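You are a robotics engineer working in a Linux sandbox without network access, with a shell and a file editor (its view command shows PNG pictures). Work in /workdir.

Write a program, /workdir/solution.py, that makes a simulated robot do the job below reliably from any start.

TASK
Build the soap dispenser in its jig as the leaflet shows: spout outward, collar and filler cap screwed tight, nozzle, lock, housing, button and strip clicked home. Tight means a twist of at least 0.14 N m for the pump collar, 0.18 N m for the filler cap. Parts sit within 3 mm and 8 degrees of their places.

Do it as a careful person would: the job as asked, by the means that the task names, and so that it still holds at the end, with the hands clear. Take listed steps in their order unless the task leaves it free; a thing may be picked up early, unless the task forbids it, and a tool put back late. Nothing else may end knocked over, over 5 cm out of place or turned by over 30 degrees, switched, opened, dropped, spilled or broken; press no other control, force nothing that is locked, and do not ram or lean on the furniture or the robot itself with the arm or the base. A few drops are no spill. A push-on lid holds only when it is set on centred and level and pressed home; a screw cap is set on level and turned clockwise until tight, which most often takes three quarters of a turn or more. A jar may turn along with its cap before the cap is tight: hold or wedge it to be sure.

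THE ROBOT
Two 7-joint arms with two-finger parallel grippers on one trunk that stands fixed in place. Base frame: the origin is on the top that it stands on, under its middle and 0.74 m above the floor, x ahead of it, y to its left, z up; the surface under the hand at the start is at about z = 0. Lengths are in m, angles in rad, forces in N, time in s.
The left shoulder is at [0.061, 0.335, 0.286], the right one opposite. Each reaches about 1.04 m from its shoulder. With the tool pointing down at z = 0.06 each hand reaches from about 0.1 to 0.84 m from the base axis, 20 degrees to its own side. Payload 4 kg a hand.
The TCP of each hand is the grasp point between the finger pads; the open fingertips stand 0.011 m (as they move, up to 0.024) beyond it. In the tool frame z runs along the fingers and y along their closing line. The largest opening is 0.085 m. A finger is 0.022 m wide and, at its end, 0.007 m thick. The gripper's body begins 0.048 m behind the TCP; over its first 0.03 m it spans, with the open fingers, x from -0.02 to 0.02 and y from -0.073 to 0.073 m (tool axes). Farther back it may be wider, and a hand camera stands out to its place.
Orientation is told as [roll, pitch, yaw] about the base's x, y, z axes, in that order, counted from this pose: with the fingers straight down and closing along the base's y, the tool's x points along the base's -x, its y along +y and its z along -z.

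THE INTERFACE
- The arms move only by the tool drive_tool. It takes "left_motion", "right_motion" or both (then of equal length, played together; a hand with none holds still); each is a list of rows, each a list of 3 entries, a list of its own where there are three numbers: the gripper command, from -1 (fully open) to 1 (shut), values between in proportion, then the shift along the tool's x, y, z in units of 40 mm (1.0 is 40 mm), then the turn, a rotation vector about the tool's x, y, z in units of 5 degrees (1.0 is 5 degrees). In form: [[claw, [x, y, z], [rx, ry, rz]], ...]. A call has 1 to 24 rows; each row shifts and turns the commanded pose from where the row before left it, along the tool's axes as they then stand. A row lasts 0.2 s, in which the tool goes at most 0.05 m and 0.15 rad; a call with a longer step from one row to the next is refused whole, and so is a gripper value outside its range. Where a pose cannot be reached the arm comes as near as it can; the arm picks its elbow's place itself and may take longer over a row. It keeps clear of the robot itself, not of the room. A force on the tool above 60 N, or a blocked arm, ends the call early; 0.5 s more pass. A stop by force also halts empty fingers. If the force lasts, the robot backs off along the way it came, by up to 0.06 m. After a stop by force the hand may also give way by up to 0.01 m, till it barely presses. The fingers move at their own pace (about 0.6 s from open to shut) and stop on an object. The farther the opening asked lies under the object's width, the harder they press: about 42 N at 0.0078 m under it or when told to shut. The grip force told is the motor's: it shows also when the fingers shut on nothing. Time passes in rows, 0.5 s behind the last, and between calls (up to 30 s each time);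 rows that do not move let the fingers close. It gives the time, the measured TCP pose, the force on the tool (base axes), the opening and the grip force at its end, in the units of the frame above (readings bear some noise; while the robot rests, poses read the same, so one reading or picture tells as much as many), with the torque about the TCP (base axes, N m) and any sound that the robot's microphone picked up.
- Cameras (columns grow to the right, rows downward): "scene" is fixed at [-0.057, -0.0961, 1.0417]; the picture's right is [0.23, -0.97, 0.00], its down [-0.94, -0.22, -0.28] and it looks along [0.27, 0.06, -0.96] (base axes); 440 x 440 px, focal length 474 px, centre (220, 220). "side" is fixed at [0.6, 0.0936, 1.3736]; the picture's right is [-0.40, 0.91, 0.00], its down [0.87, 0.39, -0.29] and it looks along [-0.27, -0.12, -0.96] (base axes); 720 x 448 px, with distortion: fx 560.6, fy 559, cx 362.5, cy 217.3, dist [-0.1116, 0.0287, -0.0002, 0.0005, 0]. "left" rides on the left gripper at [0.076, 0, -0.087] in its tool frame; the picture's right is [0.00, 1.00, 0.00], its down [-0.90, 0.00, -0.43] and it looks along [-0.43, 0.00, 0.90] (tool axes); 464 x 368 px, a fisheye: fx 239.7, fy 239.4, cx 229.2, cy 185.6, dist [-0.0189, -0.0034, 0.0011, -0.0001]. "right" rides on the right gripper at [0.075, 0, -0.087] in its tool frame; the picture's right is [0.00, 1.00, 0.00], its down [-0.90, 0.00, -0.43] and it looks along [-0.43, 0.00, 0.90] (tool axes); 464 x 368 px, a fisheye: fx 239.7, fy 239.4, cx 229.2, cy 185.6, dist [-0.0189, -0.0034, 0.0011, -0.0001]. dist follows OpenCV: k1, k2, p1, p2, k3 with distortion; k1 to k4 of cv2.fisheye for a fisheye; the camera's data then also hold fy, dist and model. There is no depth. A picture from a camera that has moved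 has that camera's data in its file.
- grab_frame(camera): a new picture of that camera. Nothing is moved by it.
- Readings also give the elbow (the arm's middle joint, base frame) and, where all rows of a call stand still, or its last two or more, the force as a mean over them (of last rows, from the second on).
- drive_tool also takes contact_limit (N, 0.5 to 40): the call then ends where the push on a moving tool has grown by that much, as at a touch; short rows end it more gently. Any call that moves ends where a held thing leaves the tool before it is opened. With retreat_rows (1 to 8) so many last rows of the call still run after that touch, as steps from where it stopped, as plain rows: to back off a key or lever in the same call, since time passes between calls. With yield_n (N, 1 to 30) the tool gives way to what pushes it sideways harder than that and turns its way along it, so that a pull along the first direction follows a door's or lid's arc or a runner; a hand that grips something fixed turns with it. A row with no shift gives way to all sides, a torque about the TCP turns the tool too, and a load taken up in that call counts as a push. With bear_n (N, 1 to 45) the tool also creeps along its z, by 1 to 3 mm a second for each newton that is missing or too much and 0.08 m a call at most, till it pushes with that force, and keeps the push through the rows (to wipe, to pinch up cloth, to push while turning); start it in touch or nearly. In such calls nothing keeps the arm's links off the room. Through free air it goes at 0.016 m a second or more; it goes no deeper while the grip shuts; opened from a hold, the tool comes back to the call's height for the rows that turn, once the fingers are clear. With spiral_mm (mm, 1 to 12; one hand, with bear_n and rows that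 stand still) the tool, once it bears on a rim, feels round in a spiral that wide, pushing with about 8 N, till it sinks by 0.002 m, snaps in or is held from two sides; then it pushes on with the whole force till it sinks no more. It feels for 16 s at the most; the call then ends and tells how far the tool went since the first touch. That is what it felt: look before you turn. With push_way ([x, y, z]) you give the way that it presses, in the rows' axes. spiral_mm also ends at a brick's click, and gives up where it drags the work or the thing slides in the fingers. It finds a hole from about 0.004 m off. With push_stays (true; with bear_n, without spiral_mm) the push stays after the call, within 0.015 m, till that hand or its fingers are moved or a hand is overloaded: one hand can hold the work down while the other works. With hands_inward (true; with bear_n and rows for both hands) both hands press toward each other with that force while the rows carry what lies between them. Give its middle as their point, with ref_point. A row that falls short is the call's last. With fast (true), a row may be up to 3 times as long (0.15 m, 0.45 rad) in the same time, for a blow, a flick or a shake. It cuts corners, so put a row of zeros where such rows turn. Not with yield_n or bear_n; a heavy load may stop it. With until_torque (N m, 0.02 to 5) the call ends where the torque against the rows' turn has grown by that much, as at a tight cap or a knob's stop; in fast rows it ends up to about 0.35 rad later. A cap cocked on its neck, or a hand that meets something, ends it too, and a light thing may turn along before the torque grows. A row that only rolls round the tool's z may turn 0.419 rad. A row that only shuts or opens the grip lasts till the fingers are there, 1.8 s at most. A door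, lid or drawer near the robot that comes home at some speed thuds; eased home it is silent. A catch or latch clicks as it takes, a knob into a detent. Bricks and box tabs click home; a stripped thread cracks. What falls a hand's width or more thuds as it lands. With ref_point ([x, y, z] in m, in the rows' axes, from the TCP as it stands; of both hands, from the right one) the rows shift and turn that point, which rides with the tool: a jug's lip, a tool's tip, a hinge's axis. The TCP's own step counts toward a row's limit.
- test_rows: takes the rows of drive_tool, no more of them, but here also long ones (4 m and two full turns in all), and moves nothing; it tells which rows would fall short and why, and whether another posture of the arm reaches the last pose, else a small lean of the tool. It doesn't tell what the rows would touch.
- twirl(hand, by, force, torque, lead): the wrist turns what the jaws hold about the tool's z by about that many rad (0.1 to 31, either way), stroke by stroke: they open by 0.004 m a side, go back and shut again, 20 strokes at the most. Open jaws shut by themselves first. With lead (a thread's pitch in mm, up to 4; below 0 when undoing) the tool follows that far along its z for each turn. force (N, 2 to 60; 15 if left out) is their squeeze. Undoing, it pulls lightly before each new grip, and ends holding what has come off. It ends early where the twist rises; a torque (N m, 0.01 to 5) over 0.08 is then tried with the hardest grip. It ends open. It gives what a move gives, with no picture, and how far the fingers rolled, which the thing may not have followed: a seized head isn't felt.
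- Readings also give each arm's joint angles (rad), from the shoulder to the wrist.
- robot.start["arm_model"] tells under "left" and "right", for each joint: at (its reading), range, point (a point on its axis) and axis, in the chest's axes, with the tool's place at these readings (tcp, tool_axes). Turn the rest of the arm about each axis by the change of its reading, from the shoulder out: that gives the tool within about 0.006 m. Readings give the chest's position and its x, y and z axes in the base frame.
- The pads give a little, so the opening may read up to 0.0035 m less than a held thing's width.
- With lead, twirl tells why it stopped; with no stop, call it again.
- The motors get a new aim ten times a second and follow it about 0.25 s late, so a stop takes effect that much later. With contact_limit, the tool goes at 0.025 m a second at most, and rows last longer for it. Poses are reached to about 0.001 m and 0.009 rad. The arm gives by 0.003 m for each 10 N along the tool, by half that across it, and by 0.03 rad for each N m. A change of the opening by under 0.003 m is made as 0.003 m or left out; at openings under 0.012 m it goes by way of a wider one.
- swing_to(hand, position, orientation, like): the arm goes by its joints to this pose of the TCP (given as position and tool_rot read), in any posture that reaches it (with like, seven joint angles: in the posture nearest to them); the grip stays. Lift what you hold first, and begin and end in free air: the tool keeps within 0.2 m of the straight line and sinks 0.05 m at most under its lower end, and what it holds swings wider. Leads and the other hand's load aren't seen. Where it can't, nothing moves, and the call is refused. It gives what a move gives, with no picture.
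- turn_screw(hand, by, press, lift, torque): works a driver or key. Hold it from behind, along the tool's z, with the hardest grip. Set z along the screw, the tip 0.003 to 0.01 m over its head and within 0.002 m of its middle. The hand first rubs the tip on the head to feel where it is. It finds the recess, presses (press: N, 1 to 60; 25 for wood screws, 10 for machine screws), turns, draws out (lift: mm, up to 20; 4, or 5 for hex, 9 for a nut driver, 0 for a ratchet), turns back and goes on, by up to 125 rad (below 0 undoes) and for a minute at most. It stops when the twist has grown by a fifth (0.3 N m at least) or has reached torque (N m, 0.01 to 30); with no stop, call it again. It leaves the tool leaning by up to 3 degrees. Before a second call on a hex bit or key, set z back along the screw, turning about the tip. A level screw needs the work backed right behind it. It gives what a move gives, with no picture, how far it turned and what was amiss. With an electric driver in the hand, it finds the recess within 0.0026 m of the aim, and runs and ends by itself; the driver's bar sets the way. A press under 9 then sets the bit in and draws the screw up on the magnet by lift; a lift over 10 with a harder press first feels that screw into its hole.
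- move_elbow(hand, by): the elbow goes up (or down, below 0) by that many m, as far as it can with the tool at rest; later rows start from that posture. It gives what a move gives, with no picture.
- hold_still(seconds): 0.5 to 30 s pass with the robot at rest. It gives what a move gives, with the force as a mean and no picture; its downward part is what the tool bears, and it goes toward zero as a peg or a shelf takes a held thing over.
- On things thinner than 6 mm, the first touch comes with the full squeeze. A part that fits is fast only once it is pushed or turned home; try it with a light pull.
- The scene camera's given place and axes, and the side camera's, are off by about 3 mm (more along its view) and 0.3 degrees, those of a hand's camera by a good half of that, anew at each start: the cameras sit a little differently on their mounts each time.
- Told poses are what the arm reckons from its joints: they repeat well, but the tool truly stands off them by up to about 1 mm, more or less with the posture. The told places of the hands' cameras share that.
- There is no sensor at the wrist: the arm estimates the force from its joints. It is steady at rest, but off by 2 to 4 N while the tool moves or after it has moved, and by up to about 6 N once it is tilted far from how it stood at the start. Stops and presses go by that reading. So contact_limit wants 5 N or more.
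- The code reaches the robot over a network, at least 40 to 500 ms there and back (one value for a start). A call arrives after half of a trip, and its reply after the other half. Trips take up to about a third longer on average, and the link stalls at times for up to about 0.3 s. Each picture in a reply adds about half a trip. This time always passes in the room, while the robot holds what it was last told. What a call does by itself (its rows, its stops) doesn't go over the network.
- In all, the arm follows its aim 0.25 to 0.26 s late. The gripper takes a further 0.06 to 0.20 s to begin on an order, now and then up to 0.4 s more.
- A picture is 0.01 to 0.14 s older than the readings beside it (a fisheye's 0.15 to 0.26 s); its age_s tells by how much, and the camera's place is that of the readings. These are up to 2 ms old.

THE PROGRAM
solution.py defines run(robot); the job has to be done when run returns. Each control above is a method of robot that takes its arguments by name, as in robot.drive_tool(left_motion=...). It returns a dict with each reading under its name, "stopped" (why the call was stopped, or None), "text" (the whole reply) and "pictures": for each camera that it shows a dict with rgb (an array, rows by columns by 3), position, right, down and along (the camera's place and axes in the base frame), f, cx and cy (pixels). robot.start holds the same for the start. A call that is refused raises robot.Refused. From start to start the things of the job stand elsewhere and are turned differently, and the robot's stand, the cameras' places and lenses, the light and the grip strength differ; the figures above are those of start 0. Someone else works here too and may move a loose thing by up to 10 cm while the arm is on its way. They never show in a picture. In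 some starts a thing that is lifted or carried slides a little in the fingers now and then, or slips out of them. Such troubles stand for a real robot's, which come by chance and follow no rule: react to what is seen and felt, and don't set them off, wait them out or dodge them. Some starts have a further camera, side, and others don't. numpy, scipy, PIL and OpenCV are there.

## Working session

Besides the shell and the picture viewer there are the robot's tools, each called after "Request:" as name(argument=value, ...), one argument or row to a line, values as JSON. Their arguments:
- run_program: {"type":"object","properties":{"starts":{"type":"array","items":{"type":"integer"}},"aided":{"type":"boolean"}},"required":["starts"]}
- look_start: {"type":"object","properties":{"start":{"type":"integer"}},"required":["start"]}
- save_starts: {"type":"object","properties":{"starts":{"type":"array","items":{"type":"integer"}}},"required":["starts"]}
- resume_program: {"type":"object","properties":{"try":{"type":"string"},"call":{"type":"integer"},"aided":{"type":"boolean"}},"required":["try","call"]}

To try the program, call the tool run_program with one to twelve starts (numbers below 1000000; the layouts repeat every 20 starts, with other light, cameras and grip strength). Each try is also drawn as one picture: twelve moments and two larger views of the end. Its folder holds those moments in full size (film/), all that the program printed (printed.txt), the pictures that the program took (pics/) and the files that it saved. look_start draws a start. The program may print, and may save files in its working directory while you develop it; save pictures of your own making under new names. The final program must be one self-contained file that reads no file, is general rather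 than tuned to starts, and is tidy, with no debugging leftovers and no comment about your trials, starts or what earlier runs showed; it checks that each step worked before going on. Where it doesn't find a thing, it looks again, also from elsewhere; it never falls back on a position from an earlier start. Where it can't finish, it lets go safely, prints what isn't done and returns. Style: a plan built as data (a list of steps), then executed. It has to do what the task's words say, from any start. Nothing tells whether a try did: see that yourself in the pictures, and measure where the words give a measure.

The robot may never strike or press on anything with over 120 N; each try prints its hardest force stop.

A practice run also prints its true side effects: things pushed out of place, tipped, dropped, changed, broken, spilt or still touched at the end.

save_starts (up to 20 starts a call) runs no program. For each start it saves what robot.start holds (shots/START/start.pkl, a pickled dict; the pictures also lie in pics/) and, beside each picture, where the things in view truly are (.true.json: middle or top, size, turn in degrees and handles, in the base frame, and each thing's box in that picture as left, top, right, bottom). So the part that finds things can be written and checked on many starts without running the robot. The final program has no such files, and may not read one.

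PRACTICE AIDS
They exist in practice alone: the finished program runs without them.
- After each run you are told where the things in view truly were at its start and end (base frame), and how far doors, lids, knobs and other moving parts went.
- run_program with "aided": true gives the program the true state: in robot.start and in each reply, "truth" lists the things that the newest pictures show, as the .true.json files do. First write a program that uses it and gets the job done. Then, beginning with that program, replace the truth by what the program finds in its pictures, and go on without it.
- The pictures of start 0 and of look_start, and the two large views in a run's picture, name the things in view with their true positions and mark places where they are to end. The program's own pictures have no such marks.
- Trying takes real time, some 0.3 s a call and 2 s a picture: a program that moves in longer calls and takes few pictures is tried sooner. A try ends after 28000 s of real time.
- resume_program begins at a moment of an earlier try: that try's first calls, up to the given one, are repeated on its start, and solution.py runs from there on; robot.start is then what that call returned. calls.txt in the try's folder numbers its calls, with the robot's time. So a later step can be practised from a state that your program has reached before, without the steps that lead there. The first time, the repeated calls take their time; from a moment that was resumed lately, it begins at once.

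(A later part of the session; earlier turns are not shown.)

View /workdir/pics/t.png

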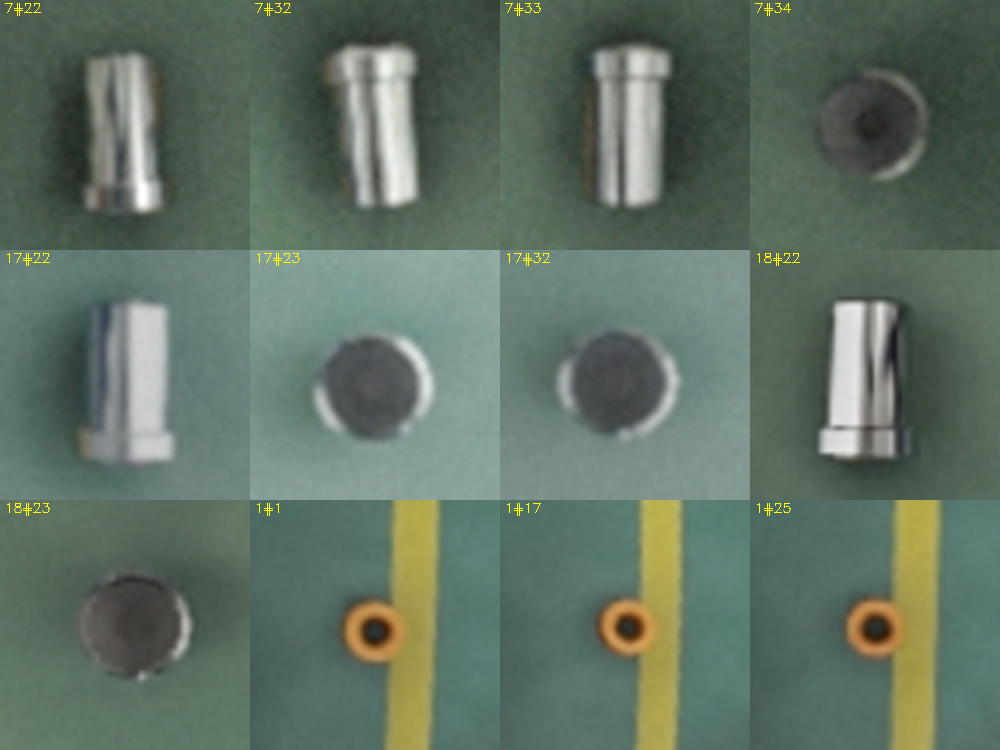

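```bash
cd /workdir && wc -l src/*.py dev/*.py && cat build.sh && ls runs | tail -20
```

```text
   100 src/a_geometry.py
   153 src/b_arm.py
   128 src/c_drive.py
   128 src/d_shapes.py
   194 src/e_camera.py
    74 src/f_parts.py
    38 src/g_bench.py
   260 src/h_find.py
    99 src/i_move.py
   148 src/j_grip.py
   135 src/k_scout.py
   185 src/l_work.py
    31 src/m_plan.py
    38 dev/aid.py
    19 dev/avg.py
    45 dev/base.py
    38 dev/cam.py
    10 dev/data.py
    14 dev/e1.py
    28 dev/e2.py
    20 dev/e3.py
    26 dev/e4.py
    30 dev/e5.py
    78 dev/e6.py
     6 dev/e7.py
    34 dev/e8.py
    35 dev/fitdev.py
    38 dev/fitjig.py
    55 dev/fitjig2.py
    24 dev/hooks.py
    35 dev/kin.py
    74 dev/lib6.py
    66 dev/mock.py
    65 dev/mover.py
    50 dev/refine.py
    10 dev/sheet.py
    17 dev/shots.py
    49 dev/solids.py
    21 dev/stats.py
     1 dev/t18.py
    30 dev/testfind.py
     6 dev/truth.py
    13 dev/truthpose.py
    24 dev/vis.py
  2672 total
#!/bin/bash
# dev build: with logs;  "final": without
cd /workdir
if [ "$1" = final ]; then cat src/*.py | grep -vE "^\s*(log\(|trace = \[\]|trace\.append)" > solution.py
else cat src/*.py dev/hooks.py $@ > solution.py; fi
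python3 -m py_compile solution.py && wc -l solution.py
006_start18
007_start18
008_start18
009_start18
010_start18
011_start18
012_start18
013_start18
014_start18
015_start18
016_start18
017_start18
018_start102
018_start105
018_start110
018_start113
019_start1
019_start17
019_start18
019_start7
```

```bash
cd /workdir && cat src/a_geometry.py src/b_arm.py src/c_drive.py
```

```text
"""Builds the soap dispenser in its jig, in the order of the leaflet."""
from dataclasses import dataclass, field
from functools import cached_property, lru_cache
from itertools import product

import cv2
import numpy as np
from scipy.optimize import linear_sum_assignment
from scipy.spatial.transform import Rotation

MM = 0.001
DEG = np.pi / 180
UP = np.array([0.0, 0.0, 1.0])
DOWN_FRAME = np.diag([-1.0, 1.0, -1.0])


class Trouble(Exception):
    """A step did not work out."""


def first(option):
    return option[0]


# ---------------------------------------------------------------- geometry

def rot_x(a):
    c, s = np.cos(a), np.sin(a)
    return np.array([[1.0, 0, 0], [0, c, -s], [0, s, c]])


def rot_y(a):
    c, s = np.cos(a), np.sin(a)
    return np.array([[c, 0, s], [0, 1.0, 0], [-s, 0, c]])


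def rot_z(a):
    c, s = np.cos(a), np.sin(a)
    return np.array([[c, -s, 0], [s, c, 0], [0, 0, 1.0]])


def rot_about(vector):
    return cv2.Rodrigues(np.asarray(vector, float))[0]


def turn_vector(matrix):
    return Rotation.from_matrix(matrix).as_rotvec()


def wrap(angle, period=2 * np.pi):
    return (angle + period / 2) % period - period / 2


def length(v):
    return np.linalg.norm(v, axis=-1)


def unit(v):
    return v / (length(v)[..., None] + 1e-12)


class Pose:
    """A rigid frame; poses compose with @, and calling one maps points out of it."""

    def __init__(self, p=(0, 0, 0), R=None):
        self.p = np.array(p, float)
        self.R = np.eye(3) if R is None else np.array(R, float)

    def __matmul__(self, other):
        return Pose(self(other.p), self.R @ other.R)

    def __call__(self, points):
        return np.asarray(points, float) @ self.R.T + self.p

    def inv(self):
        return Pose(-self.p @ self.R, self.R.T)

    def moved(self, shift):
        return Pose(self.p + shift, self.R)

    def raised(self, height):
        return self.moved(UP * height)

    def at_least(self, height):
        return self.raised(max(0.0, height - self.p[2]))

    def towards(self, other, share):
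        turn = rot_about(turn_vector(self.R.T @ other.R) * share)
        return Pose(self.p + (other.p - self.p) * share, self.R @ turn)

    @property
    def yaw(self):
        return np.arctan2(-self.R[0, 1], self.R[1, 1])


def pointing_down(yaw, lean=0.0):
    """Tool axes for fingers that point down, leant about their closing line."""
    return rot_z(yaw) @ rot_y(lean) @ DOWN_FRAME


# ---------------------------------------------------------------- the arms and the room

SIDES = {"left": 1.0, "right": -1.0}
SHOULDER = np.array([0.06, 0.33, 0.2857])
UPPER_ARM, FOREARM, HAND = 0.4209, 0.3145, 0.3095
JOINT_LOW = np.array([-3.05, -2.19, -3.05, 0.25, -3.05, -2.04, -3.05])
JOINT_HIGH = np.array([3.05, 2.19, 3.05, 2.53, 3.05, 2.04, 3.05])
JOINT_MARGIN = np.array([0.2, 0.2, 0.2, 0.04, 0.2, 0.1, 0.2])
FULL_OPENING = 0.085
TURN_STEP = 0.14


def other_hand(hand):
    return "left" if hand == "right" else "right"


def forward(hand, q):
    """The tool's pose and the places of shoulder, elbow and wrist. The arms are mirror images."""
    mirror = np.diag([1, SIDES[hand], 1])
    upper = rot_z(-q[0]) @ rot_y(q[1])
    fore = upper @ rot_z(q[2]) @ rot_y(q[3])
    elbow = SHOULDER + upper[:, 2] * UPPER_ARM
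    wrist = elbow + fore[:, 2] * FOREARM
    tool = fore @ rot_z(q[4]) @ rot_y(q[5]) @ rot_z(q[6] + np.pi)
    return (Pose(mirror @ (wrist + tool[:, 2] * HAND), mirror @ tool @ mirror),
            np.array([SHOULDER, elbow, wrist]) @ mirror)


def inverse(hand, pose, swivel):
    """Joint angles for a pose, with the elbow swung outward by swivel; None if out of range."""
    mirror = np.diag([1, SIDES[hand], 1])
    tool = mirror @ pose.R @ mirror
    reach = mirror @ pose.p - tool[:, 2] * HAND - SHOULDER
    span = length(reach)
    bend = (span ** 2 - UPPER_ARM ** 2 - FOREARM ** 2) / (2 * UPPER_ARM * FOREARM)
    if abs(bend) > 1:
        return None
    way = reach / span
    out = unit(np.array([-way[1], way[0], 0]))
    over = unit(UP - way * way[2])
    along = (UPPER_ARM ** 2 - FOREARM ** 2 + span ** 2) / (2 * span)
    elbow = way * along + np.sqrt(UPPER_ARM ** 2 - along ** 2) * (over * np.cos(swivel) + out * np.sin(swivel))
    sign = 1.0 if elbow[:2] @ way[:2] >= 0 else -1.0
    q1, q2 = -np.arctan2(sign * elbow[1], sign * elbow[0]), sign * np.arccos(elbow[2] / UPPER_ARM)
    upper = rot_z(-q1) @ rot_y(q2)
    fore = upper.T @ (reach - elbow)
    q3, q4 = np.arctan2(fore[1], fore[0]), np.arccos(bend)
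    wrist = (upper @ rot_z(q3) @ rot_y(q4)).T @ tool
    sign = 1.0 if wrist[0, 2] > -abs(wrist[1, 2]) else -1.0
    q5, q6 = np.arctan2(sign * wrist[1, 2], sign * wrist[0, 2]), sign * np.arccos(np.clip(wrist[2, 2], -1, 1))
    roll = (rot_z(q5) @ rot_y(q6)).T @ wrist
    q = np.array([q1, q2, q3, q4, q5, q6, wrap(np.arctan2(roll[1, 0], roll[0, 0]) - np.pi)])
    return q if np.all((q > JOINT_LOW + JOINT_MARGIN) & (q < JOINT_HIGH - JOINT_MARGIN)) else None


def tip_depth(opening):
    """How far the fingertips stand beyond the TCP."""
    return 0.011 + 0.05715 * (np.sqrt(1 - (opening / 0.1143 - 0.103) ** 2) - 0.767)


def lattice(x, y, z, gap):
    axes = [np.linspace(a, b, max(2, int(np.ceil((b - a) / gap)) + 1)) for a, b in (x, y, z)]
    return np.stack(np.meshgrid(*axes), -1).reshape(-1, 3)


@lru_cache(maxsize=64)
def hand_shape(opening):
    """Points on the fingers, and on the rest of the hand, in the tool frame."""
    y, tip = opening / 2, tip_depth(opening)
    finger = np.vstack([lattice((-0.011, 0.011), (y, y + 0.007), (tip - 0.038, tip), 0.0056),
                        lattice((-0.007, 0.007), (y + 0.012, y + 0.013), (tip - 0.038, tip - 0.007), 0.008)])
    link = np.vstack([lattice((-0.018, 0.018), (y, y + 0.031), (tip - 0.056, tip - 0.044), 0.016),
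                      lattice((-0.02, 0.02), (0.0, 0.072), (-0.095, -0.062), 0.02)])
    body = np.vstack([link, link * [1, -1, 1],
                      lattice((-0.056, 0.04), (-0.036, 0.036), (-0.16, -0.085), 0.026),
                      lattice((0.06, 0.09), (-0.02, 0.02), (-0.115, -0.086), 0.02),
                      lattice((0.09, 0.1), (-0.02, 0.02), (-0.115, -0.1), 0.02),
                      lattice((0.04, 0.088), (-0.046, 0.046), (-0.2, -0.157), 0.031),
                      lattice((-0.04, 0.04), (-0.04, 0.04), (-0.34, -0.19), 0.04)])
    return np.vstack([finger, finger * [1, -1, 1]]), body


def limb_points(joints):
    shares = np.linspace(0, 1, 7)[:, None]
    return np.vstack([joints[0] + shares[3:] * (joints[1] - joints[0]),
                      joints[1] + shares * (joints[2] - joints[1])])


@dataclass
class Block:
    """An obstacle: a box whose upright edges may be rounded."""
    pose: Pose
    half: tuple
    radius: float = 0.0


def upright_block(x, y, z, radius=0.0):
    low, high = np.array([x, y, z], float).T
    return Block(Pose((low + high) / 2), (high - low) / 2, radius)


def arm_blocks(hand, q):
    tool, joints = forward(hand, q)
    blocks = [Block(tool @ Pose((0.02, 0, -0.16)), (0.082, 0.075, 0.185))]
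    for a, b in zip(joints, joints[1:]):
        z = unit(b - a)
        x = unit(np.cross(z, [0.1, 1, 0]))
        blocks.append(Block(Pose((a + b) / 2, np.stack([x, np.cross(z, x), z], 1)),
                            (0.06, 0.06, length(b - a) / 2 + 0.05), 0.06))
    return blocks


class Room:
    """Distances to a set of blocks."""

    def __init__(self, blocks):
        self.centres = np.array([b.pose.p for b in blocks])
        self.axes = np.array([b.pose.R for b in blocks])
        self.radii = np.array([b.radius for b in blocks])
        self.cores = np.array([b.half for b in blocks]) - self.radii[:, None] * [1, 1, 0]

    def gap(self, points):
        q = np.abs((points[None] - self.centres[:, None]) @ self.axes) - self.cores[:, None]
        side = (np.hypot(np.maximum(q[..., 0], 0), np.maximum(q[..., 1], 0))
                + np.minimum(np.maximum(q[..., 0], q[..., 1]), 0) - self.radii[:, None])
        return (np.hypot(np.maximum(side, 0), np.maximum(q[..., 2], 0))
                + np.minimum(np.maximum(side, q[..., 2]), 0)).min()

    def hand_gaps(self, tool, opening):
        return [self.gap(tool(points)) for points in hand_shape(round(opening, 3))]

    def posture(self, hand, poses):
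        """The joint angles for each pose, if one posture of the arm serves them all."""
        for swivel in (0.0, 0.35, -0.35, 0.7, -0.7):
            qs = [inverse(hand, pose, swivel) for pose in poses]
            if any(q is None for q in qs) or np.ptp(qs, axis=0).max() > 1.2:
                continue
            if all(self.gap(limb_points(forward(hand, q)[1])) > 0.075 for q in qs):
                return qs
        return None


def joint_path(hand, start, goal, q_start, q_goal, step):
    """Poses from start to goal as an even turn of all joints gives them, but at an even climb."""
    def pose_at(share):
        tool = forward(hand, q_start + share * (q_goal - q_start))[0]
        tool.p[2] = start.p[2] + share * (goal.p[2] - start.p[2])
        return tool

    poses = [pose_at(share) for share in np.linspace(0, 1, 9)]
    pace = max(max(length(b.p - a.p) / step, length(turn_vector(a.R.T @ b.R)) / TURN_STEP)
               for a, b in zip(poses, poses[1:]))
    return [pose_at(share) for share in np.linspace(0, 1, int(8.4 * pace) + 2)[1:-1]] + [goal]


# ---------------------------------------------------------------- driving

STILL = [0.0, 0.0, 0.0]


class Slipped(Trouble):
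    """The part has left the fingers."""


class Arm:
    """One arm: keeps its commanded pose and turns poses into rows."""

    def __init__(self, rig, hand):
        self.rig, self.hand = rig, hand
        self.claw = -1.0
        self.aim = self.pose
        self.mount = Pose()
        self.load = None
        self.clicked = False

    def reading(self, name):
        return self.rig.readings[f"{self.hand}_{name}"]

    @property
    def pose(self):
        turn = Rotation.from_euler("xyz", self.reading("tool_rot")).as_matrix()
        return Pose(self.reading("position"), turn @ DOWN_FRAME)

    @property
    def joints(self):
        return np.array(self.reading("joint angles"))

    @property
    def width(self):
        return self.reading("width")

    @property
    def force(self):
        return np.array(self.reading("wrist_force"))

    def rows(self, path, step, turn_step=TURN_STEP):
        rows = []
        for start, goal in zip([self.aim] + path, path):
            turn = turn_vector(start.R.T @ goal.R)
            n = max(1, int(np.ceil(max(length(goal.p - start.p) / step, length(turn) / turn_step))))
            shift = (goal.p - start.p) / n
            rows += [[self.claw, ((start.R @ rot_about(turn * i / n)).T @ shift / 0.04).tolist(),
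                      (turn / n / (5 * DEG)).tolist()] for i in range(n)]
        return rows

    def drive(self, rows, **options):
        for first in range(0, len(rows), 24):
            reply = self.rig.call("drive_tool", **{f"{self.hand}_motion": rows[first:first + 24]}, **options)
            self.clicked |= "snap" in reply["text"]
            if reply["stopped"]:
                self.halted(reply["stopped"])
                break
        return reply

    def halted(self, why):
        self.aim = self.pose
        if "left the tool" in why:
            self.load = None
            raise Slipped("it slipped out of the fingers")

    def go(self, *path, step=0.04):
        """Goes through free air, straight from pose to pose."""
        goal = path[-1]
        if len(path) == 1 and np.allclose(goal.p, self.aim.p) and np.allclose(goal.R, self.aim.R):
            return
        stop = self.drive(self.rows(list(path), step, 1.06 * TURN_STEP))["stopped"]
        here = self.pose
        if stop or length(here.p - goal.p) > 0.006 or length(turn_vector(here.R.T @ goal.R)) > 0.04:
            self.aim = here
            raise Trouble(f"the {self.hand} hand did not get through: {stop or 'it fell short'}")
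        self.aim = goal

    def feel(self, goal, step=0.001, **options):
        """Heads slowly for a pose, which it may not reach as something is in the way."""
        stop = self.drive(self.rows([goal], step), **options)["stopped"]
        if stop:
            raise Trouble(f"the {self.hand} hand met something: {stop}")
        self.aim = goal

    def in_reach(self, path):
        waypoints = path[::-1 - len(path) // 20][::-1]
        reply = self.rig.call("test_rows", **{f"{self.hand}_motion": self.rows(waypoints, 9.0, 9.0)})
        return "every row is in reach" in reply["text"]

    def swing(self, goal, joints):
        angles = Rotation.from_matrix(goal.R @ DOWN_FRAME).as_euler("xyz")
        stop = self.rig.call("swing_to", hand=self.hand, position=goal.p.tolist(),
                             orientation=angles.tolist(), like=joints.tolist())["stopped"]
        if stop:
            self.halted(stop)
            raise Trouble(f"the {self.hand} arm was stopped on its way: {stop}")
        self.aim = goal

    def jaws(self, opening):
        self.claw = float(np.clip(1 - 2 * opening / FULL_OPENING, -1, 1))
        self.drive([[self.claw, STILL, STILL]])

    def rest(self):
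        self.rig.call("hold_still", seconds=0.5)

    def look(self):
        self.rest()
        picture = self.rig.call("grab_frame", camera=self.hand)["pictures"][self.hand]
        return View(picture, self.pose, self.width, self.mount)


class Rig:
    """The robot with its newest readings."""

    def __init__(self, robot):
        self.robot = robot
        self.readings = dict(robot.start)
        self.arms = {hand: Arm(self, hand) for hand in SIDES}

    def call(self, control, **arguments):
        try:
            reply = getattr(self.robot, control)(**arguments)
        except self.robot.Refused as refusal:
            raise Trouble(f"{control} was refused: {refusal}") from None
        self.readings.update(reply)
        return reply
```

```bash
cd /workdir && cat src/d_shapes.py src/e_camera.py src/f_parts.py src/g_bench.py
```

```text
# ---------------------------------------------------------------- shapes

CORNERS = np.array([(1, 1), (-1, 1), (-1, -1), (1, -1)])


class Solid:
    """A section of (radius, height) corners, in mm, swept round an axis or round a rectangle."""
    GRAIN = 0.1 * MM

    def __init__(self, section, at=(0, 0, 0), box=None, turn=None):
        self.section = np.array(section, float) * MM
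        self.pose = Pose(np.array(at, float) * MM, turn)
        self.box = None if box is None else np.array(box, float) * MM
        half = self.section[:, 0].max() + (np.zeros(2) if box is None else self.box)
        self.low = np.r_[-half, self.section[:, 1].min()]
        self.high = np.r_[half, self.section[:, 1].max()]

    @cached_property
    def filled(self):
        """The section as a raster, drawn in a little so that the solid does not hide its own surface."""
        cells = np.round((self.section - [0, self.low[2]]) / self.GRAIN).astype(np.int32) + [0, 4]
        cells[cells[:, 0] == 0, 0] = -9
        filled = np.zeros(cells.max(0)[::-1] + 4, np.uint8)
        cv2.fillPoly(filled, [cells], 1)
        return cv2.erode(filled, np.ones((5, 5), np.uint8)) > 0

    def contains(self, points):
        x, y, z = np.moveaxis(points, -1, 0)
        radius = np.hypot(x, y) if self.box is None else np.maximum(abs(x) - self.box[0], abs(y) - self.box[1])
        rows, columns = self.filled.shape
        return self.filled[np.clip((z - self.low[2]) / self.GRAIN + 4.5, 0, rows - 1).astype(int),
                           np.clip(radius / self.GRAIN + 0.5, 0, columns - 1).astype(int)]

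    def hides(self, points, eye):
        way = eye - points + 1e-9
        a, b = (self.low - points) / way, (self.high - points) / way
        enter, leave = np.minimum(a, b).max(1).clip(0, 1), np.maximum(a, b).min(1).clip(0, 1)
        hit = enter < leave
        shares = enter[hit, None] + (leave - enter)[hit, None] * np.linspace(0, 1, 40) ** 1.5
        hit[hit] = self.contains(points[hit, None] + shares[..., None] * way[hit, None]).any(1)
        return hit

    def ring(self, radius, height, count=20):
        if self.box is not None:
            return np.c_[CORNERS * (self.box + radius), np.full(4, height)]
        angles = np.arange(count) * 2 * np.pi / count
        return np.stack([radius * np.cos(angles), radius * np.sin(angles), np.full(count, height)], 1)

    def bands(self):
        """The lower and upper ring of each stretch of the outer wall."""
        return [self.pose([self.ring(*a), self.ring(*b)])
                for a, b in zip(self.section, self.section[1:]) if b[1] > a[1]]

    def edges(self, eye, gap):
        """Points on the creases, and on the outline as seen from eye, with their directions."""
        found = []

        def line(a, b):
            count = int(length(b - a) / gap + 0.3)
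            shares = (np.arange(count)[:, None] + 0.5) / max(count, 1)
            found.append((a + shares * (b - a), np.tile(unit(b - a), (count, 1))))

        for (r, z), (r2, z2) in zip(self.section, np.roll(self.section, -1, 0)):
            if r == 0:
                continue
            if self.box is not None:
                here, there = self.ring(r, z), self.ring(r2, z2)
                for k in range(4):
                    line(here[k], here[k - 1])
                    if z != z2:
                        line(here[k], there[k])
                continue
            points = self.ring(r, z, max(10, int(2 * np.pi * r / gap)))
            found.append((points, unit(np.cross(UP, points))))
            cosine = (r + (eye[2] - z) * (r2 - r) / (z2 - z)) / length(eye[:2]) if z2 > z else 1.0
            for side in (-1, 1) if abs(cosine) < 1 else ():
                out = rot_z(np.arctan2(eye[1], eye[0]) + side * np.arccos(cosine))[:, 0]
                line(out * r + UP * z, out * r2 + UP * z2)
        return np.vstack([f[0] for f in found]), np.vstack([f[1] for f in found])


def post(radius, low, high, bore=0.0, **where):
    return Solid([(bore, low), (radius, low), (radius, high), (bore, high)], **where)


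def brick(half_x, half_y, low, high, at=(0, 0, 0), turn=None):
    least = min(half_x, half_y)
    return post(least, low, high, at=at, box=(half_x - least, half_y - least), turn=turn)


class Shape:
    """Solids that move together."""

    def __init__(self, *solids):
        self.solids = solids
        self.bands = [band for solid in solids for band in solid.bands()]
        self.points = np.vstack([band.reshape(-1, 3) for band in self.bands])
        self.breaks = np.cumsum([band.size // 3 for band in self.bands])[:-1]
        self.low, self.high = self.points.min(0), self.points.max(0)
        self.middle = (self.low + self.high) / 2

    @cached_property
    def faces(self):
        """Polygons that enclose the shape, with points along their sides, as a fisheye bends them."""
        faces = []
        for band in self.bands:
            low, high = band[:, ::1 + band.shape[1] // 20]
            faces += [low, high] + [np.array([low[k - 1], low[k], high[k], high[k - 1]]) for k in range(len(low))]
        return [np.linspace(face, np.roll(face, -1, 0), 8, False, axis=1).reshape(-1, 3) for face in faces]

    def hides(self, points, eye):
        frames = [solid.pose.inv() for solid in self.solids]
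        return np.any([solid.hides(frame(points), frame(eye)) for solid, frame in zip(self.solids, frames)], 0)

    def edges(self, eye, gap):
        found = [(solid.pose, *solid.edges(solid.pose.inv()(eye), gap)) for solid in self.solids]
        return np.vstack([pose(p) for pose, p, _ in found]), np.vstack([t @ pose.R.T for pose, _, t in found])


def finger_shape(opening):
    """What the hand's own camera sees of the hand, in the tool frame."""
    y, tip = opening / 2 / MM, tip_depth(opening) / MM
    pieces = [(11, 3.6, tip - 38, tip, y + 3.6), (7.5, 3.5, tip - 38, tip - 6, y + 10.2),
              (14, 12, tip - 62, tip - 37, y + 11), (19, 40, tip - 75, tip - 48, y + 37)]
    return Shape(brick(38, 45, -100, -72),
                 *[brick(dx, dy, low, high, (0, side * at, 0)) for dx, dy, low, high, at in pieces for side in (-1, 1)])


# ---------------------------------------------------------------- cameras and edge fitting

GREY = np.float32([0.22, 0.12])


class View:
    """A picture of a hand's camera. Its mount is the correction of the camera's told place."""

    def __init__(self, picture, tool, opening, mount):
        self.image = picture["rgb"].astype(np.float32)
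        self.told = Pose(picture["position"], np.stack([picture[k] for k in ("right", "down", "along")], 1))
        self.focal = np.array([picture["f"], picture["fy"]])
        self.centre = np.array([picture["cx"], picture["cy"]])
        self.bend = np.r_[np.array(picture["dist"])[::-1], 1.0]
        self.size = np.array(self.image.shape[1::-1])
        self.tool, self.opening = tool, opening
        self.set_mount(mount)

    def set_mount(self, mount):
        self.pose = self.told @ mount
        hand = self.cover([(finger_shape(self.opening), self.tool)])
        lit = np.zeros_like(hand)
        cv2.circle(lit, tuple(self.centre.astype(int).tolist()), int(0.99 * self.focal[0]), 1, -1)
        self.open = cv2.erode(lit & ~hand, np.ones((5, 5), np.uint8), borderValue=0) > 0

    @cached_property
    def tone(self):
        """Red and blue against green, and brightness, in logarithms and as compared with the green mat."""
        red, green, blue = np.moveaxis(np.log(cv2.GaussianBlur(self.image, (0, 0), 0.7) + 12), 2, 0)
        tone = np.dstack([red - green, blue - green, (red + green + blue) / 3])
        mat = self.open & (tone[..., 0] < -0.1) & (tone[..., 1] < -0.03)
        return tone - np.median(tone[mat if mat.any() else self.open], 0)

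    @cached_property
    def marks(self):
        """From -1 where the mat shows to 1 where something else does; shadows do not count."""
        hue = self.tone[..., :2] / GREY
        mat = (length(hue) < 0.6)[..., None] * self.open[..., None] * np.float32([1, 1])
        local = cv2.blur(hue * mat, (41, 41)) / (cv2.blur(mat, (41, 41)) + 0.02)
        change = length(hue - local)
        full = np.maximum(length(1 - local), 0.8 * cv2.dilate(change, np.ones((5, 5), np.uint8)))
        marks = np.clip(4 * change / full - 1.9, -1, 1).astype(np.float32)
        return cv2.morphologyEx(marks, cv2.MORPH_CLOSE, np.ones((3, 3), np.uint8))

    def lens(self, points):
        """Pixels of points that are given in the camera's frame."""
        aside = np.hypot(points[..., 0], points[..., 1]) + 1e-12
        angle = np.arctan2(aside, points[..., 2]).clip(0, 1.7)
        scale = angle * np.polyval(self.bend, angle ** 2) / aside
        return self.centre + self.focal * points[..., :2] * scale[..., None]

    def project(self, points):
        return self.lens(self.pose.inv()(points))

    def ground(self, pixels, height=0.0):
        """Where the rays through pixels meet a level plane."""
        flat = (np.asarray(pixels, float) - self.centre) / self.focal
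        angle = bent = length(flat)
        for _ in range(4):
            angle = bent / np.polyval(self.bend, angle ** 2)
        rays = np.concatenate([unit(flat) * np.sin(angle)[..., None], np.cos(angle)[..., None]], -1) @ self.pose.R.T
        return self.pose.p + rays * ((height - self.pose.p[2]) / np.minimum(rays[..., 2:], -0.02))

    def lookup(self, picture, pixels):
        column, row = np.moveaxis(np.clip(np.round(pixels), 0, self.size - 1).astype(int), -1, 0)
        return picture[row, column]

    def sees(self, points):
        return self.lookup(self.open, self.project(points))

    def cover(self, things):
        """The pixels that these shapes cover at their poses."""
        mask = np.zeros(self.image.shape[:2], np.uint8)
        for shape, pose in things:
            for face in shape.faces:
                points = self.pose.inv()(pose(face))
                if (points[:, 2] > 0).any():
                    cv2.fillPoly(mask, [np.round(self.lens(points) * 8).astype(np.int32)], 1, cv2.LINE_8, 3)
        return mask

    def patch(self, points, breaks, pose, border):
        """The outline of some convex clusters of points in a patch of its own, and the patch's first pixel."""
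        pixels = self.project(pose(points))
        corner = np.floor(pixels.min(0)).astype(int) - border
        mask = np.zeros((np.ceil(pixels.max(0)).astype(int) + border + 1 - corner)[::-1], np.uint8)
        for hull in np.split(np.round((pixels - corner) * 8).astype(np.int32), breaks):
            cv2.fillConvexPoly(mask, cv2.convexHull(hull), 1, cv2.LINE_8, 3)
        return mask, corner

    def pixel_size(self, point):
        return length(point - self.pose.p) / self.focal[0]


class Tracing:
    """The edges that a group of shapes should show in one view, kept in the group's frame."""

    def __init__(self, view, frame, members, others=(), spacing=3.0):
        self.view = view
        eye, found = view.pose.p, []
        placed = [(shape, frame @ pose) for shape, pose in members]
        for shape, pose in placed:
            points, ways = shape.edges(pose.inv()(eye), spacing * view.pixel_size(pose(shape.middle)))
            found.append((pose(points), ways @ pose.R.T))
        points, ways = np.vstack([f[0] for f in found]), np.vstack([f[1] for f in found])
        shown = view.sees(points)
        for shape, pose in placed + list(others):
            shown[shown] = ~shape.hides(pose.inv()(points[shown]), pose.inv()(eye))
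        self.points, self.ways = frame.inv()(points[shown]), ways[shown] @ frame.R
        self.trust = np.ones(len(self.points))

    def contrast(self, seen_as, reach):
        """Each point's pixel, the edge's normal, and the contrast along it in steps of half a pixel."""
        pixels = self.view.lens(seen_as(self.points))
        along = unit(self.view.lens(seen_as(self.points + 1e-4 * self.ways)) - pixels)
        normal = along[:, ::-1] * [-1, 1]
        steps = np.arange(-2 * reach - 1, 2 * reach + 2)[None, :, None] / 2
        colours = sum(cv2.remap(self.view.image, (pixels[:, None] + steps * normal[:, None] + k * along[:, None])
                                .astype(np.float32), None, cv2.INTER_CUBIC) for k in (-1, 0, 1)) / 3
        return pixels, normal, length(colours[:, 2:] - colours[:, :-2])

    def match(self, seen_as, reach):
        """The nearest clear edge for each point: its pixel, the normal, and a weight."""
        pixels, normal, contrast = self.contrast(seen_as, reach + 1)
        inner = contrast[:, 1:-1]
        offsets = np.arange(-2 * reach - 1, 2 * reach + 2) / 2
        merit = (inner >= contrast[:, 2:]) * (inner > contrast[:, :-2]) * inner / (1 + (1.5 * offsets / reach) ** 2)
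        rows, best = np.arange(len(pixels)), merit.argmax(1)
        before, peak, after = (contrast[rows, best + k] for k in range(3))
        offset = offsets[best] + 0.5 * np.clip(0.5 * (before - after) / (before - 2 * peak + after - 1e-9), -1, 1)
        weight = (merit.max(1) > 0) * peak ** 2 / (peak ** 2 + EDGE_CONTRAST ** 2) * self.trust
        return pixels + offset[:, None] * normal, normal, weight


EDGE_CONTRAST = 10.0


@dataclass
class Fit:
    """The values found, their spread, and the share of the expected edges that the pictures bear out."""
    values: np.ndarray
    spread: np.ndarray
    support: float
    count: int


def edge_slopes(tracing, seen_as, values, normal):
    """The pixels at these values, and how far each value moves them along the normals."""
    def pixels(v):
        return tracing.view.lens(seen_as(v)(tracing.points))

    here = pixels(values)
    return here, np.stack([((pixels(values + step) - here) * normal).sum(1) * 1e5
                           for step in np.eye(len(values)) * 1e-5], 1)


def search_edges(tracing, seen_as, spans):
    """The values, within their spans round zero, at which the most edges meet contrast."""
    zero = np.zeros(len(spans))
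    _, slopes = edge_slopes(tracing, seen_as, zero, tracing.contrast(seen_as(zero), 0)[1])
    travel = np.percentile(abs(slopes), 90, axis=0) * spans
    reach = int(min(40, travel.sum() + 2))
    contrast = tracing.contrast(seen_as(zero), reach)[2]
    crest = np.maximum(contrast - 0.7 * cv2.blur(contrast, (11, 1)), 0)
    merit = crest / (crest + 0.6 * EDGE_CONTRAST) * tracing.trust[:, None]
    axes = [np.linspace(-span, span, 2 * int(min(pixels, 14)) + 1) if pixels >= 1 else [0.0]
            for span, pixels in zip(spans, travel)]
    trials = np.array(list(product(*axes)))
    some = np.arange(0, len(merit), 1 + len(merit) // 300)
    columns = np.clip(np.round(2 * (reach + trials @ slopes[some].T)), 0, 4 * reach).astype(int)
    return trials[merit[some, columns].sum(1).argmax()]


def fit_edges(tracings, spreads, values, reaches=(2, 2, 1)):
    """Least squares for values that place each tracing in its camera's frame; they are expected near zero."""
    stiffness = np.diag((0.6 / np.array(spreads)) ** 2)
    for reach in reaches:
        matches = [tracing.match(seen_as(values), reach) for tracing, seen_as in tracings]
        misses, slopes = [], []
        for (tracing, seen_as), (target, normal, _) in zip(tracings, matches):
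            pixels, slope = edge_slopes(tracing, seen_as, values, normal)
            misses.append(((target - pixels) * normal).sum(1))
            slopes.append(slope)
        miss, slope = np.concatenate(misses), np.vstack(slopes)
        strength, change = np.concatenate([m[2] for m in matches]), np.zeros(len(values))
        for width in (1.0, 0.7, 0.5, 0.5):
            weight = strength / (1 + ((miss - slope @ change) / (width * reach ** 0.5)) ** 2)
            firmness = slope.T @ (slope * weight[:, None]) + stiffness
            change = np.linalg.solve(firmness, slope.T @ (weight * miss) - stiffness @ values)
        values = values + change
    met = strength * np.exp(-((miss - slope @ change) / 0.9) ** 2)
    return Fit(values, 0.6 * np.sqrt(np.diag(np.linalg.inv(firmness))),
               met.sum() / sum(t.trust.sum() for t, _ in tracings), len(miss))


# ---------------------------------------------------------------- the workplace and the kit, in mm

ROBOT = Shape(post(53, 0, 85), brick(96, 32, 75, 130, (-24, 0, 0)), brick(111, 30, 100, 1200, (-89, 0, 0)),
              *[post(50, 0, 340, at=(60, 330 * side, 0)) for side in SIDES.values()])
BOARD = Shape(brick(56, 150, 0, 10), Solid([(34.7, 10), (39.7, 10), (39.7, 16), (34.7, 16)], box=(0, 92)),
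              *[post(3.9, 10, 11.5, at=(46 * i, 140.4 * j, 0)) for i, j in CORNERS])
PLATE = Shape(brick(33, 125, 10, 14),
              Solid([(25.5, 14), (29.7, 14), (29.7, 37.4), (27.9, 37.4), (25.5, 33)], (0, -32.35, 0), (0, 37.6)),
              brick(25.5, 3, 14, 24, (0, -77, 0)),
              Solid([(17.4, 14), (26, 14), (26, 19.8), (23.2, 26.2), (19.25, 26.2), (17.4, 21.8)], (0, 70.3, 0), (0, 0)),
              Solid([(8.1, 14), (11.4, 14), (11.4, 26.6), (8.9, 26.6), (8.1, 24.5)], (0, -113.4, 0)),
              Solid([(0, 14), (3.8, 14), (3.8, 21.5), (3.1, 23), (0, 23)], (0, 112.8, 0)),
              Solid([(0, 14), (5.6, 14), (5.6, 21), (5.0, 22), (0, 22)], (0, 9.6, 0)))
LEAFLET_FACE = brick(160, 210, -4, 0, (89.5, 0, 132.6), rot_y(-56 * DEG))
LEAFLET = Shape(LEAFLET_FACE, brick(92, 210, 0, 3, (101, 0, 0)), brick(45, 210, 0, 130, (148, 0, 0)))
SURROUNDINGS = [upright_block((0.375, 1), (-2, 2), (0, 2)), upright_block((-1, 1), (0.61, 1), (0, 2)),
                upright_block((0.15, 1), (-1, -0.42), (0, 0.28))]
OWN_SIDE = (-0.37, 0.6)


class Part:
    """A part, in a frame on its underside whose x is the line on which the fingers close on it.

    tone: its colour as View.tone tells it; ways: how many ways round it fits, 0 if it is round;
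    width: what the pads span; tip: the fingertips' height on it; squeeze: how much less the jaws are told;
    lying: how else it can rest, as (tilt, spin); pinches: how it is taken to be moved, as (middle, axis, width).
    """

    def __init__(self, name, solids, tone, ways, width, tip, squeeze=10, lying=(), pinches=(), mirrors=False):
        self.name, self.shape, self.tone = name, Shape(*solids), np.array(tone)
        self.ways, self.width, self.tip, self.squeeze = ways, width * MM, tip * MM, squeeze * MM
        self.turns = [Pose(R=rot_z(a)) for a in np.linspace(0, 2 * np.pi, ways or 24, endpoint=False)]
        self.pinches = [(np.array(middle) * MM, axis, span * MM)
                        for middle, axis, span in pinches or [((0, 0, tip + 4), 0, width)]]
        self.mirrors = mirrors
        self.showing = self.shape.points * ([0.8, 0.8, 1] if mirrors else 1)
        self.rests = [self.resting(tilt * DEG, spin * DEG) for tilt, spin in [(0, 0), *lying]]

    def resting(self, tilt, spin):
        pose = Pose(R=rot_x(tilt) @ rot_z(spin))
        return pose.moved(-np.r_[pose(self.shape.middle)[:2], pose(self.shape.points)[:, 2].min()])


SEAL = Part("tank seal", [post(11.8, 0, 10, 6.2)], (0.61, -0.55, 0.05), 0, 22.9, 6, squeeze=1)
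LOCK = Part("lock barrel", [Solid([(0, 0), (7.9, 0), (7.9, 26), (9.9, 26), (9.9, 32), (2.7, 32), (2.7, 26), (0, 26)])],
            (0.2, 0.1, 0.25), 0, 19.7, 23, lying=[(85.6, 0)],
            pinches=[((0, 0, 29), 0, 19.7), ((0, 0, 16), 2, 32)], mirrors=True)
NOZZLE = Part("soap nozzle", [Solid([(4, 0), (7.4, 0), (7.4, 25), (0, 25), (0, 10), (4, 10)]),
                              post(3.6, 0, 19, at=(0, 0, 19), turn=rot_x(-np.pi / 2))],
              (0.18, 0.13, -0.5), 1, 14.8, 12, lying=[(90, 101), (90, -101)],
              pinches=[((0, 5.8, 19), 1, 26.4), ((0, 0, 12.5), 2, 25), ((0, 0, 16), 0, 14.8)])
BODY = Part("pump body", [brick(17.1, 17.1, 0, 27), post(12.4, 27, 39.5, 8.8)], (0.24, 0.09, 0.5), 4, 33.9, 16)
VALVE = Part("check valve", [Solid([(0, 0), (8.4, 0), (8.4, 3), (4.1, 3), (4.1, 19.5), (0, 19.5)])],
             (1.1, 0.0, -0.2), 0, 8.1, 15)
SPRING = Part("pump spring", [post(8, 0, 21, 6.2)], (0.2, 0.1, 0.0), 0, 15.9, 15, squeeze=2)
PISTON = Part("blue piston", [Solid([(0, 0), (8.4, 0), (8.4, 9.5), (4, 9.5), (4, 38), (0, 38)])],
              (-0.27, 0.53, -0.15), 0, 8.1, 26)
COLLAR = Part("pump collar", [Solid([(13, 0), (16.9, 0), (16.9, 14), (4.5, 14), (4.5, 12), (13, 12)])],
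              (0.23, 0.11, 0.7), 0, 33.4, 3)
HOUSING = Part("pump housing", [brick(29, 29, 0, 48), post(5.8, 47.8, 48.1)], (0.2, 0.16, -0.5), 4, 58, 33)
BUTTON = Part("push button", [Solid([(4.3, 0), (22, 0), (22, 13.5), (20.6, 15), (0, 15), (0, 10), (4.3, 10)])],
              (0.21, 0.14, 0.3), 0, 43.5, 3)
TANK = Part("soap tank", [brick(25.1, 62.7, 0, 39.5), post(13.5, 39.5, 55.5, 9.3, at=(0, -41.5, 0)),
                          post(2.6, 39.5, 44.5), post(2.6, 39.5, 44.5, at=(0, 45.3, 0))], (0.25, 0.11, 0.8), 1, 49.9, 24,
            pinches=[((0, y, 28), 0, 49.9) for y in (0, 25, -25)])
STRIP = Part("front strip", [brick(14, 36, 0, 11)], (0.2, 0.15, 0.05), 2, 28.1, 3,
             pinches=[((0, 0, 7), 0, 28.1), ((0, 22, 7), 0, 28.1), ((0, 0, 7), 1, 72)])
SIEVE = Part("filler sieve", [Solid([(0, 0), (8.7, 0), (8.7, 14), (12.5, 14), (12.5, 21), (7.7, 21), (7, 3), (0, 3)])],
             (-0.33, -0.25, 0.05), 0, 24.6, 16)
CAP = Part("filler cap", [Solid([(14.5, 0), (18.1, 0), (18.1, 18), (0, 18), (0, 15), (14.5, 15)])],
           (0.49, 0.28, 0.67), 0, 35.7, 6)
KIT = [SEAL, LOCK, NOZZLE, BODY, VALVE, SPRING, PISTON, COLLAR, HOUSING, BUTTON, TANK, STRIP, SIEVE, CAP]


# ---------------------------------------------------------------- what is known of the workplace

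def blocks_of(shape, pose):
    return [Block(pose @ solid.pose @ Pose((solid.low + solid.high) / 2), (solid.high - solid.low) / 2,
                  solid.high[0] if solid.box is None else 0.0) for solid in shape.solids]


class Bench:
    """The jig, the leaflet and the parts: loose ones in the base frame, seated ones in the plate's."""

    def __init__(self):
        self.board = self.plate = self.leaflet = None
        self.loose, self.seated = {}, {}

    def owns(self, point):
        """Whether a place lies on this workplace, and not on the neighbour's."""
        x, y, _ = self.board.inv()(point)
        return x < 0.375 and OWN_SIDE[0] < y < OWN_SIDE[1]

    def assembly(self):
        return [(PLATE, Pose())] + [(part.shape, pose) for part, pose in self.seated.items()]

    def fixtures(self):
        found = [(ROBOT, Pose())]
        if self.board is not None:
            found += [(BOARD, self.board)] + [(shape, self.plate @ pose) for shape, pose in self.assembly()]
        return found + ([] if self.leaflet is None else [(LEAFLET, self.leaflet)])

    def things(self, but=None):
        return self.fixtures() + [(part.shape, pose) for part, pose in self.loose.items() if part is not but]

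    def blocks(self, but=None):
        blocks = [block for thing in self.things(but) for block in blocks_of(*thing)]
        if self.board is not None:
            blocks += [Block(self.board @ block.pose, block.half) for block in SURROUNDINGS]
        return blocks
```

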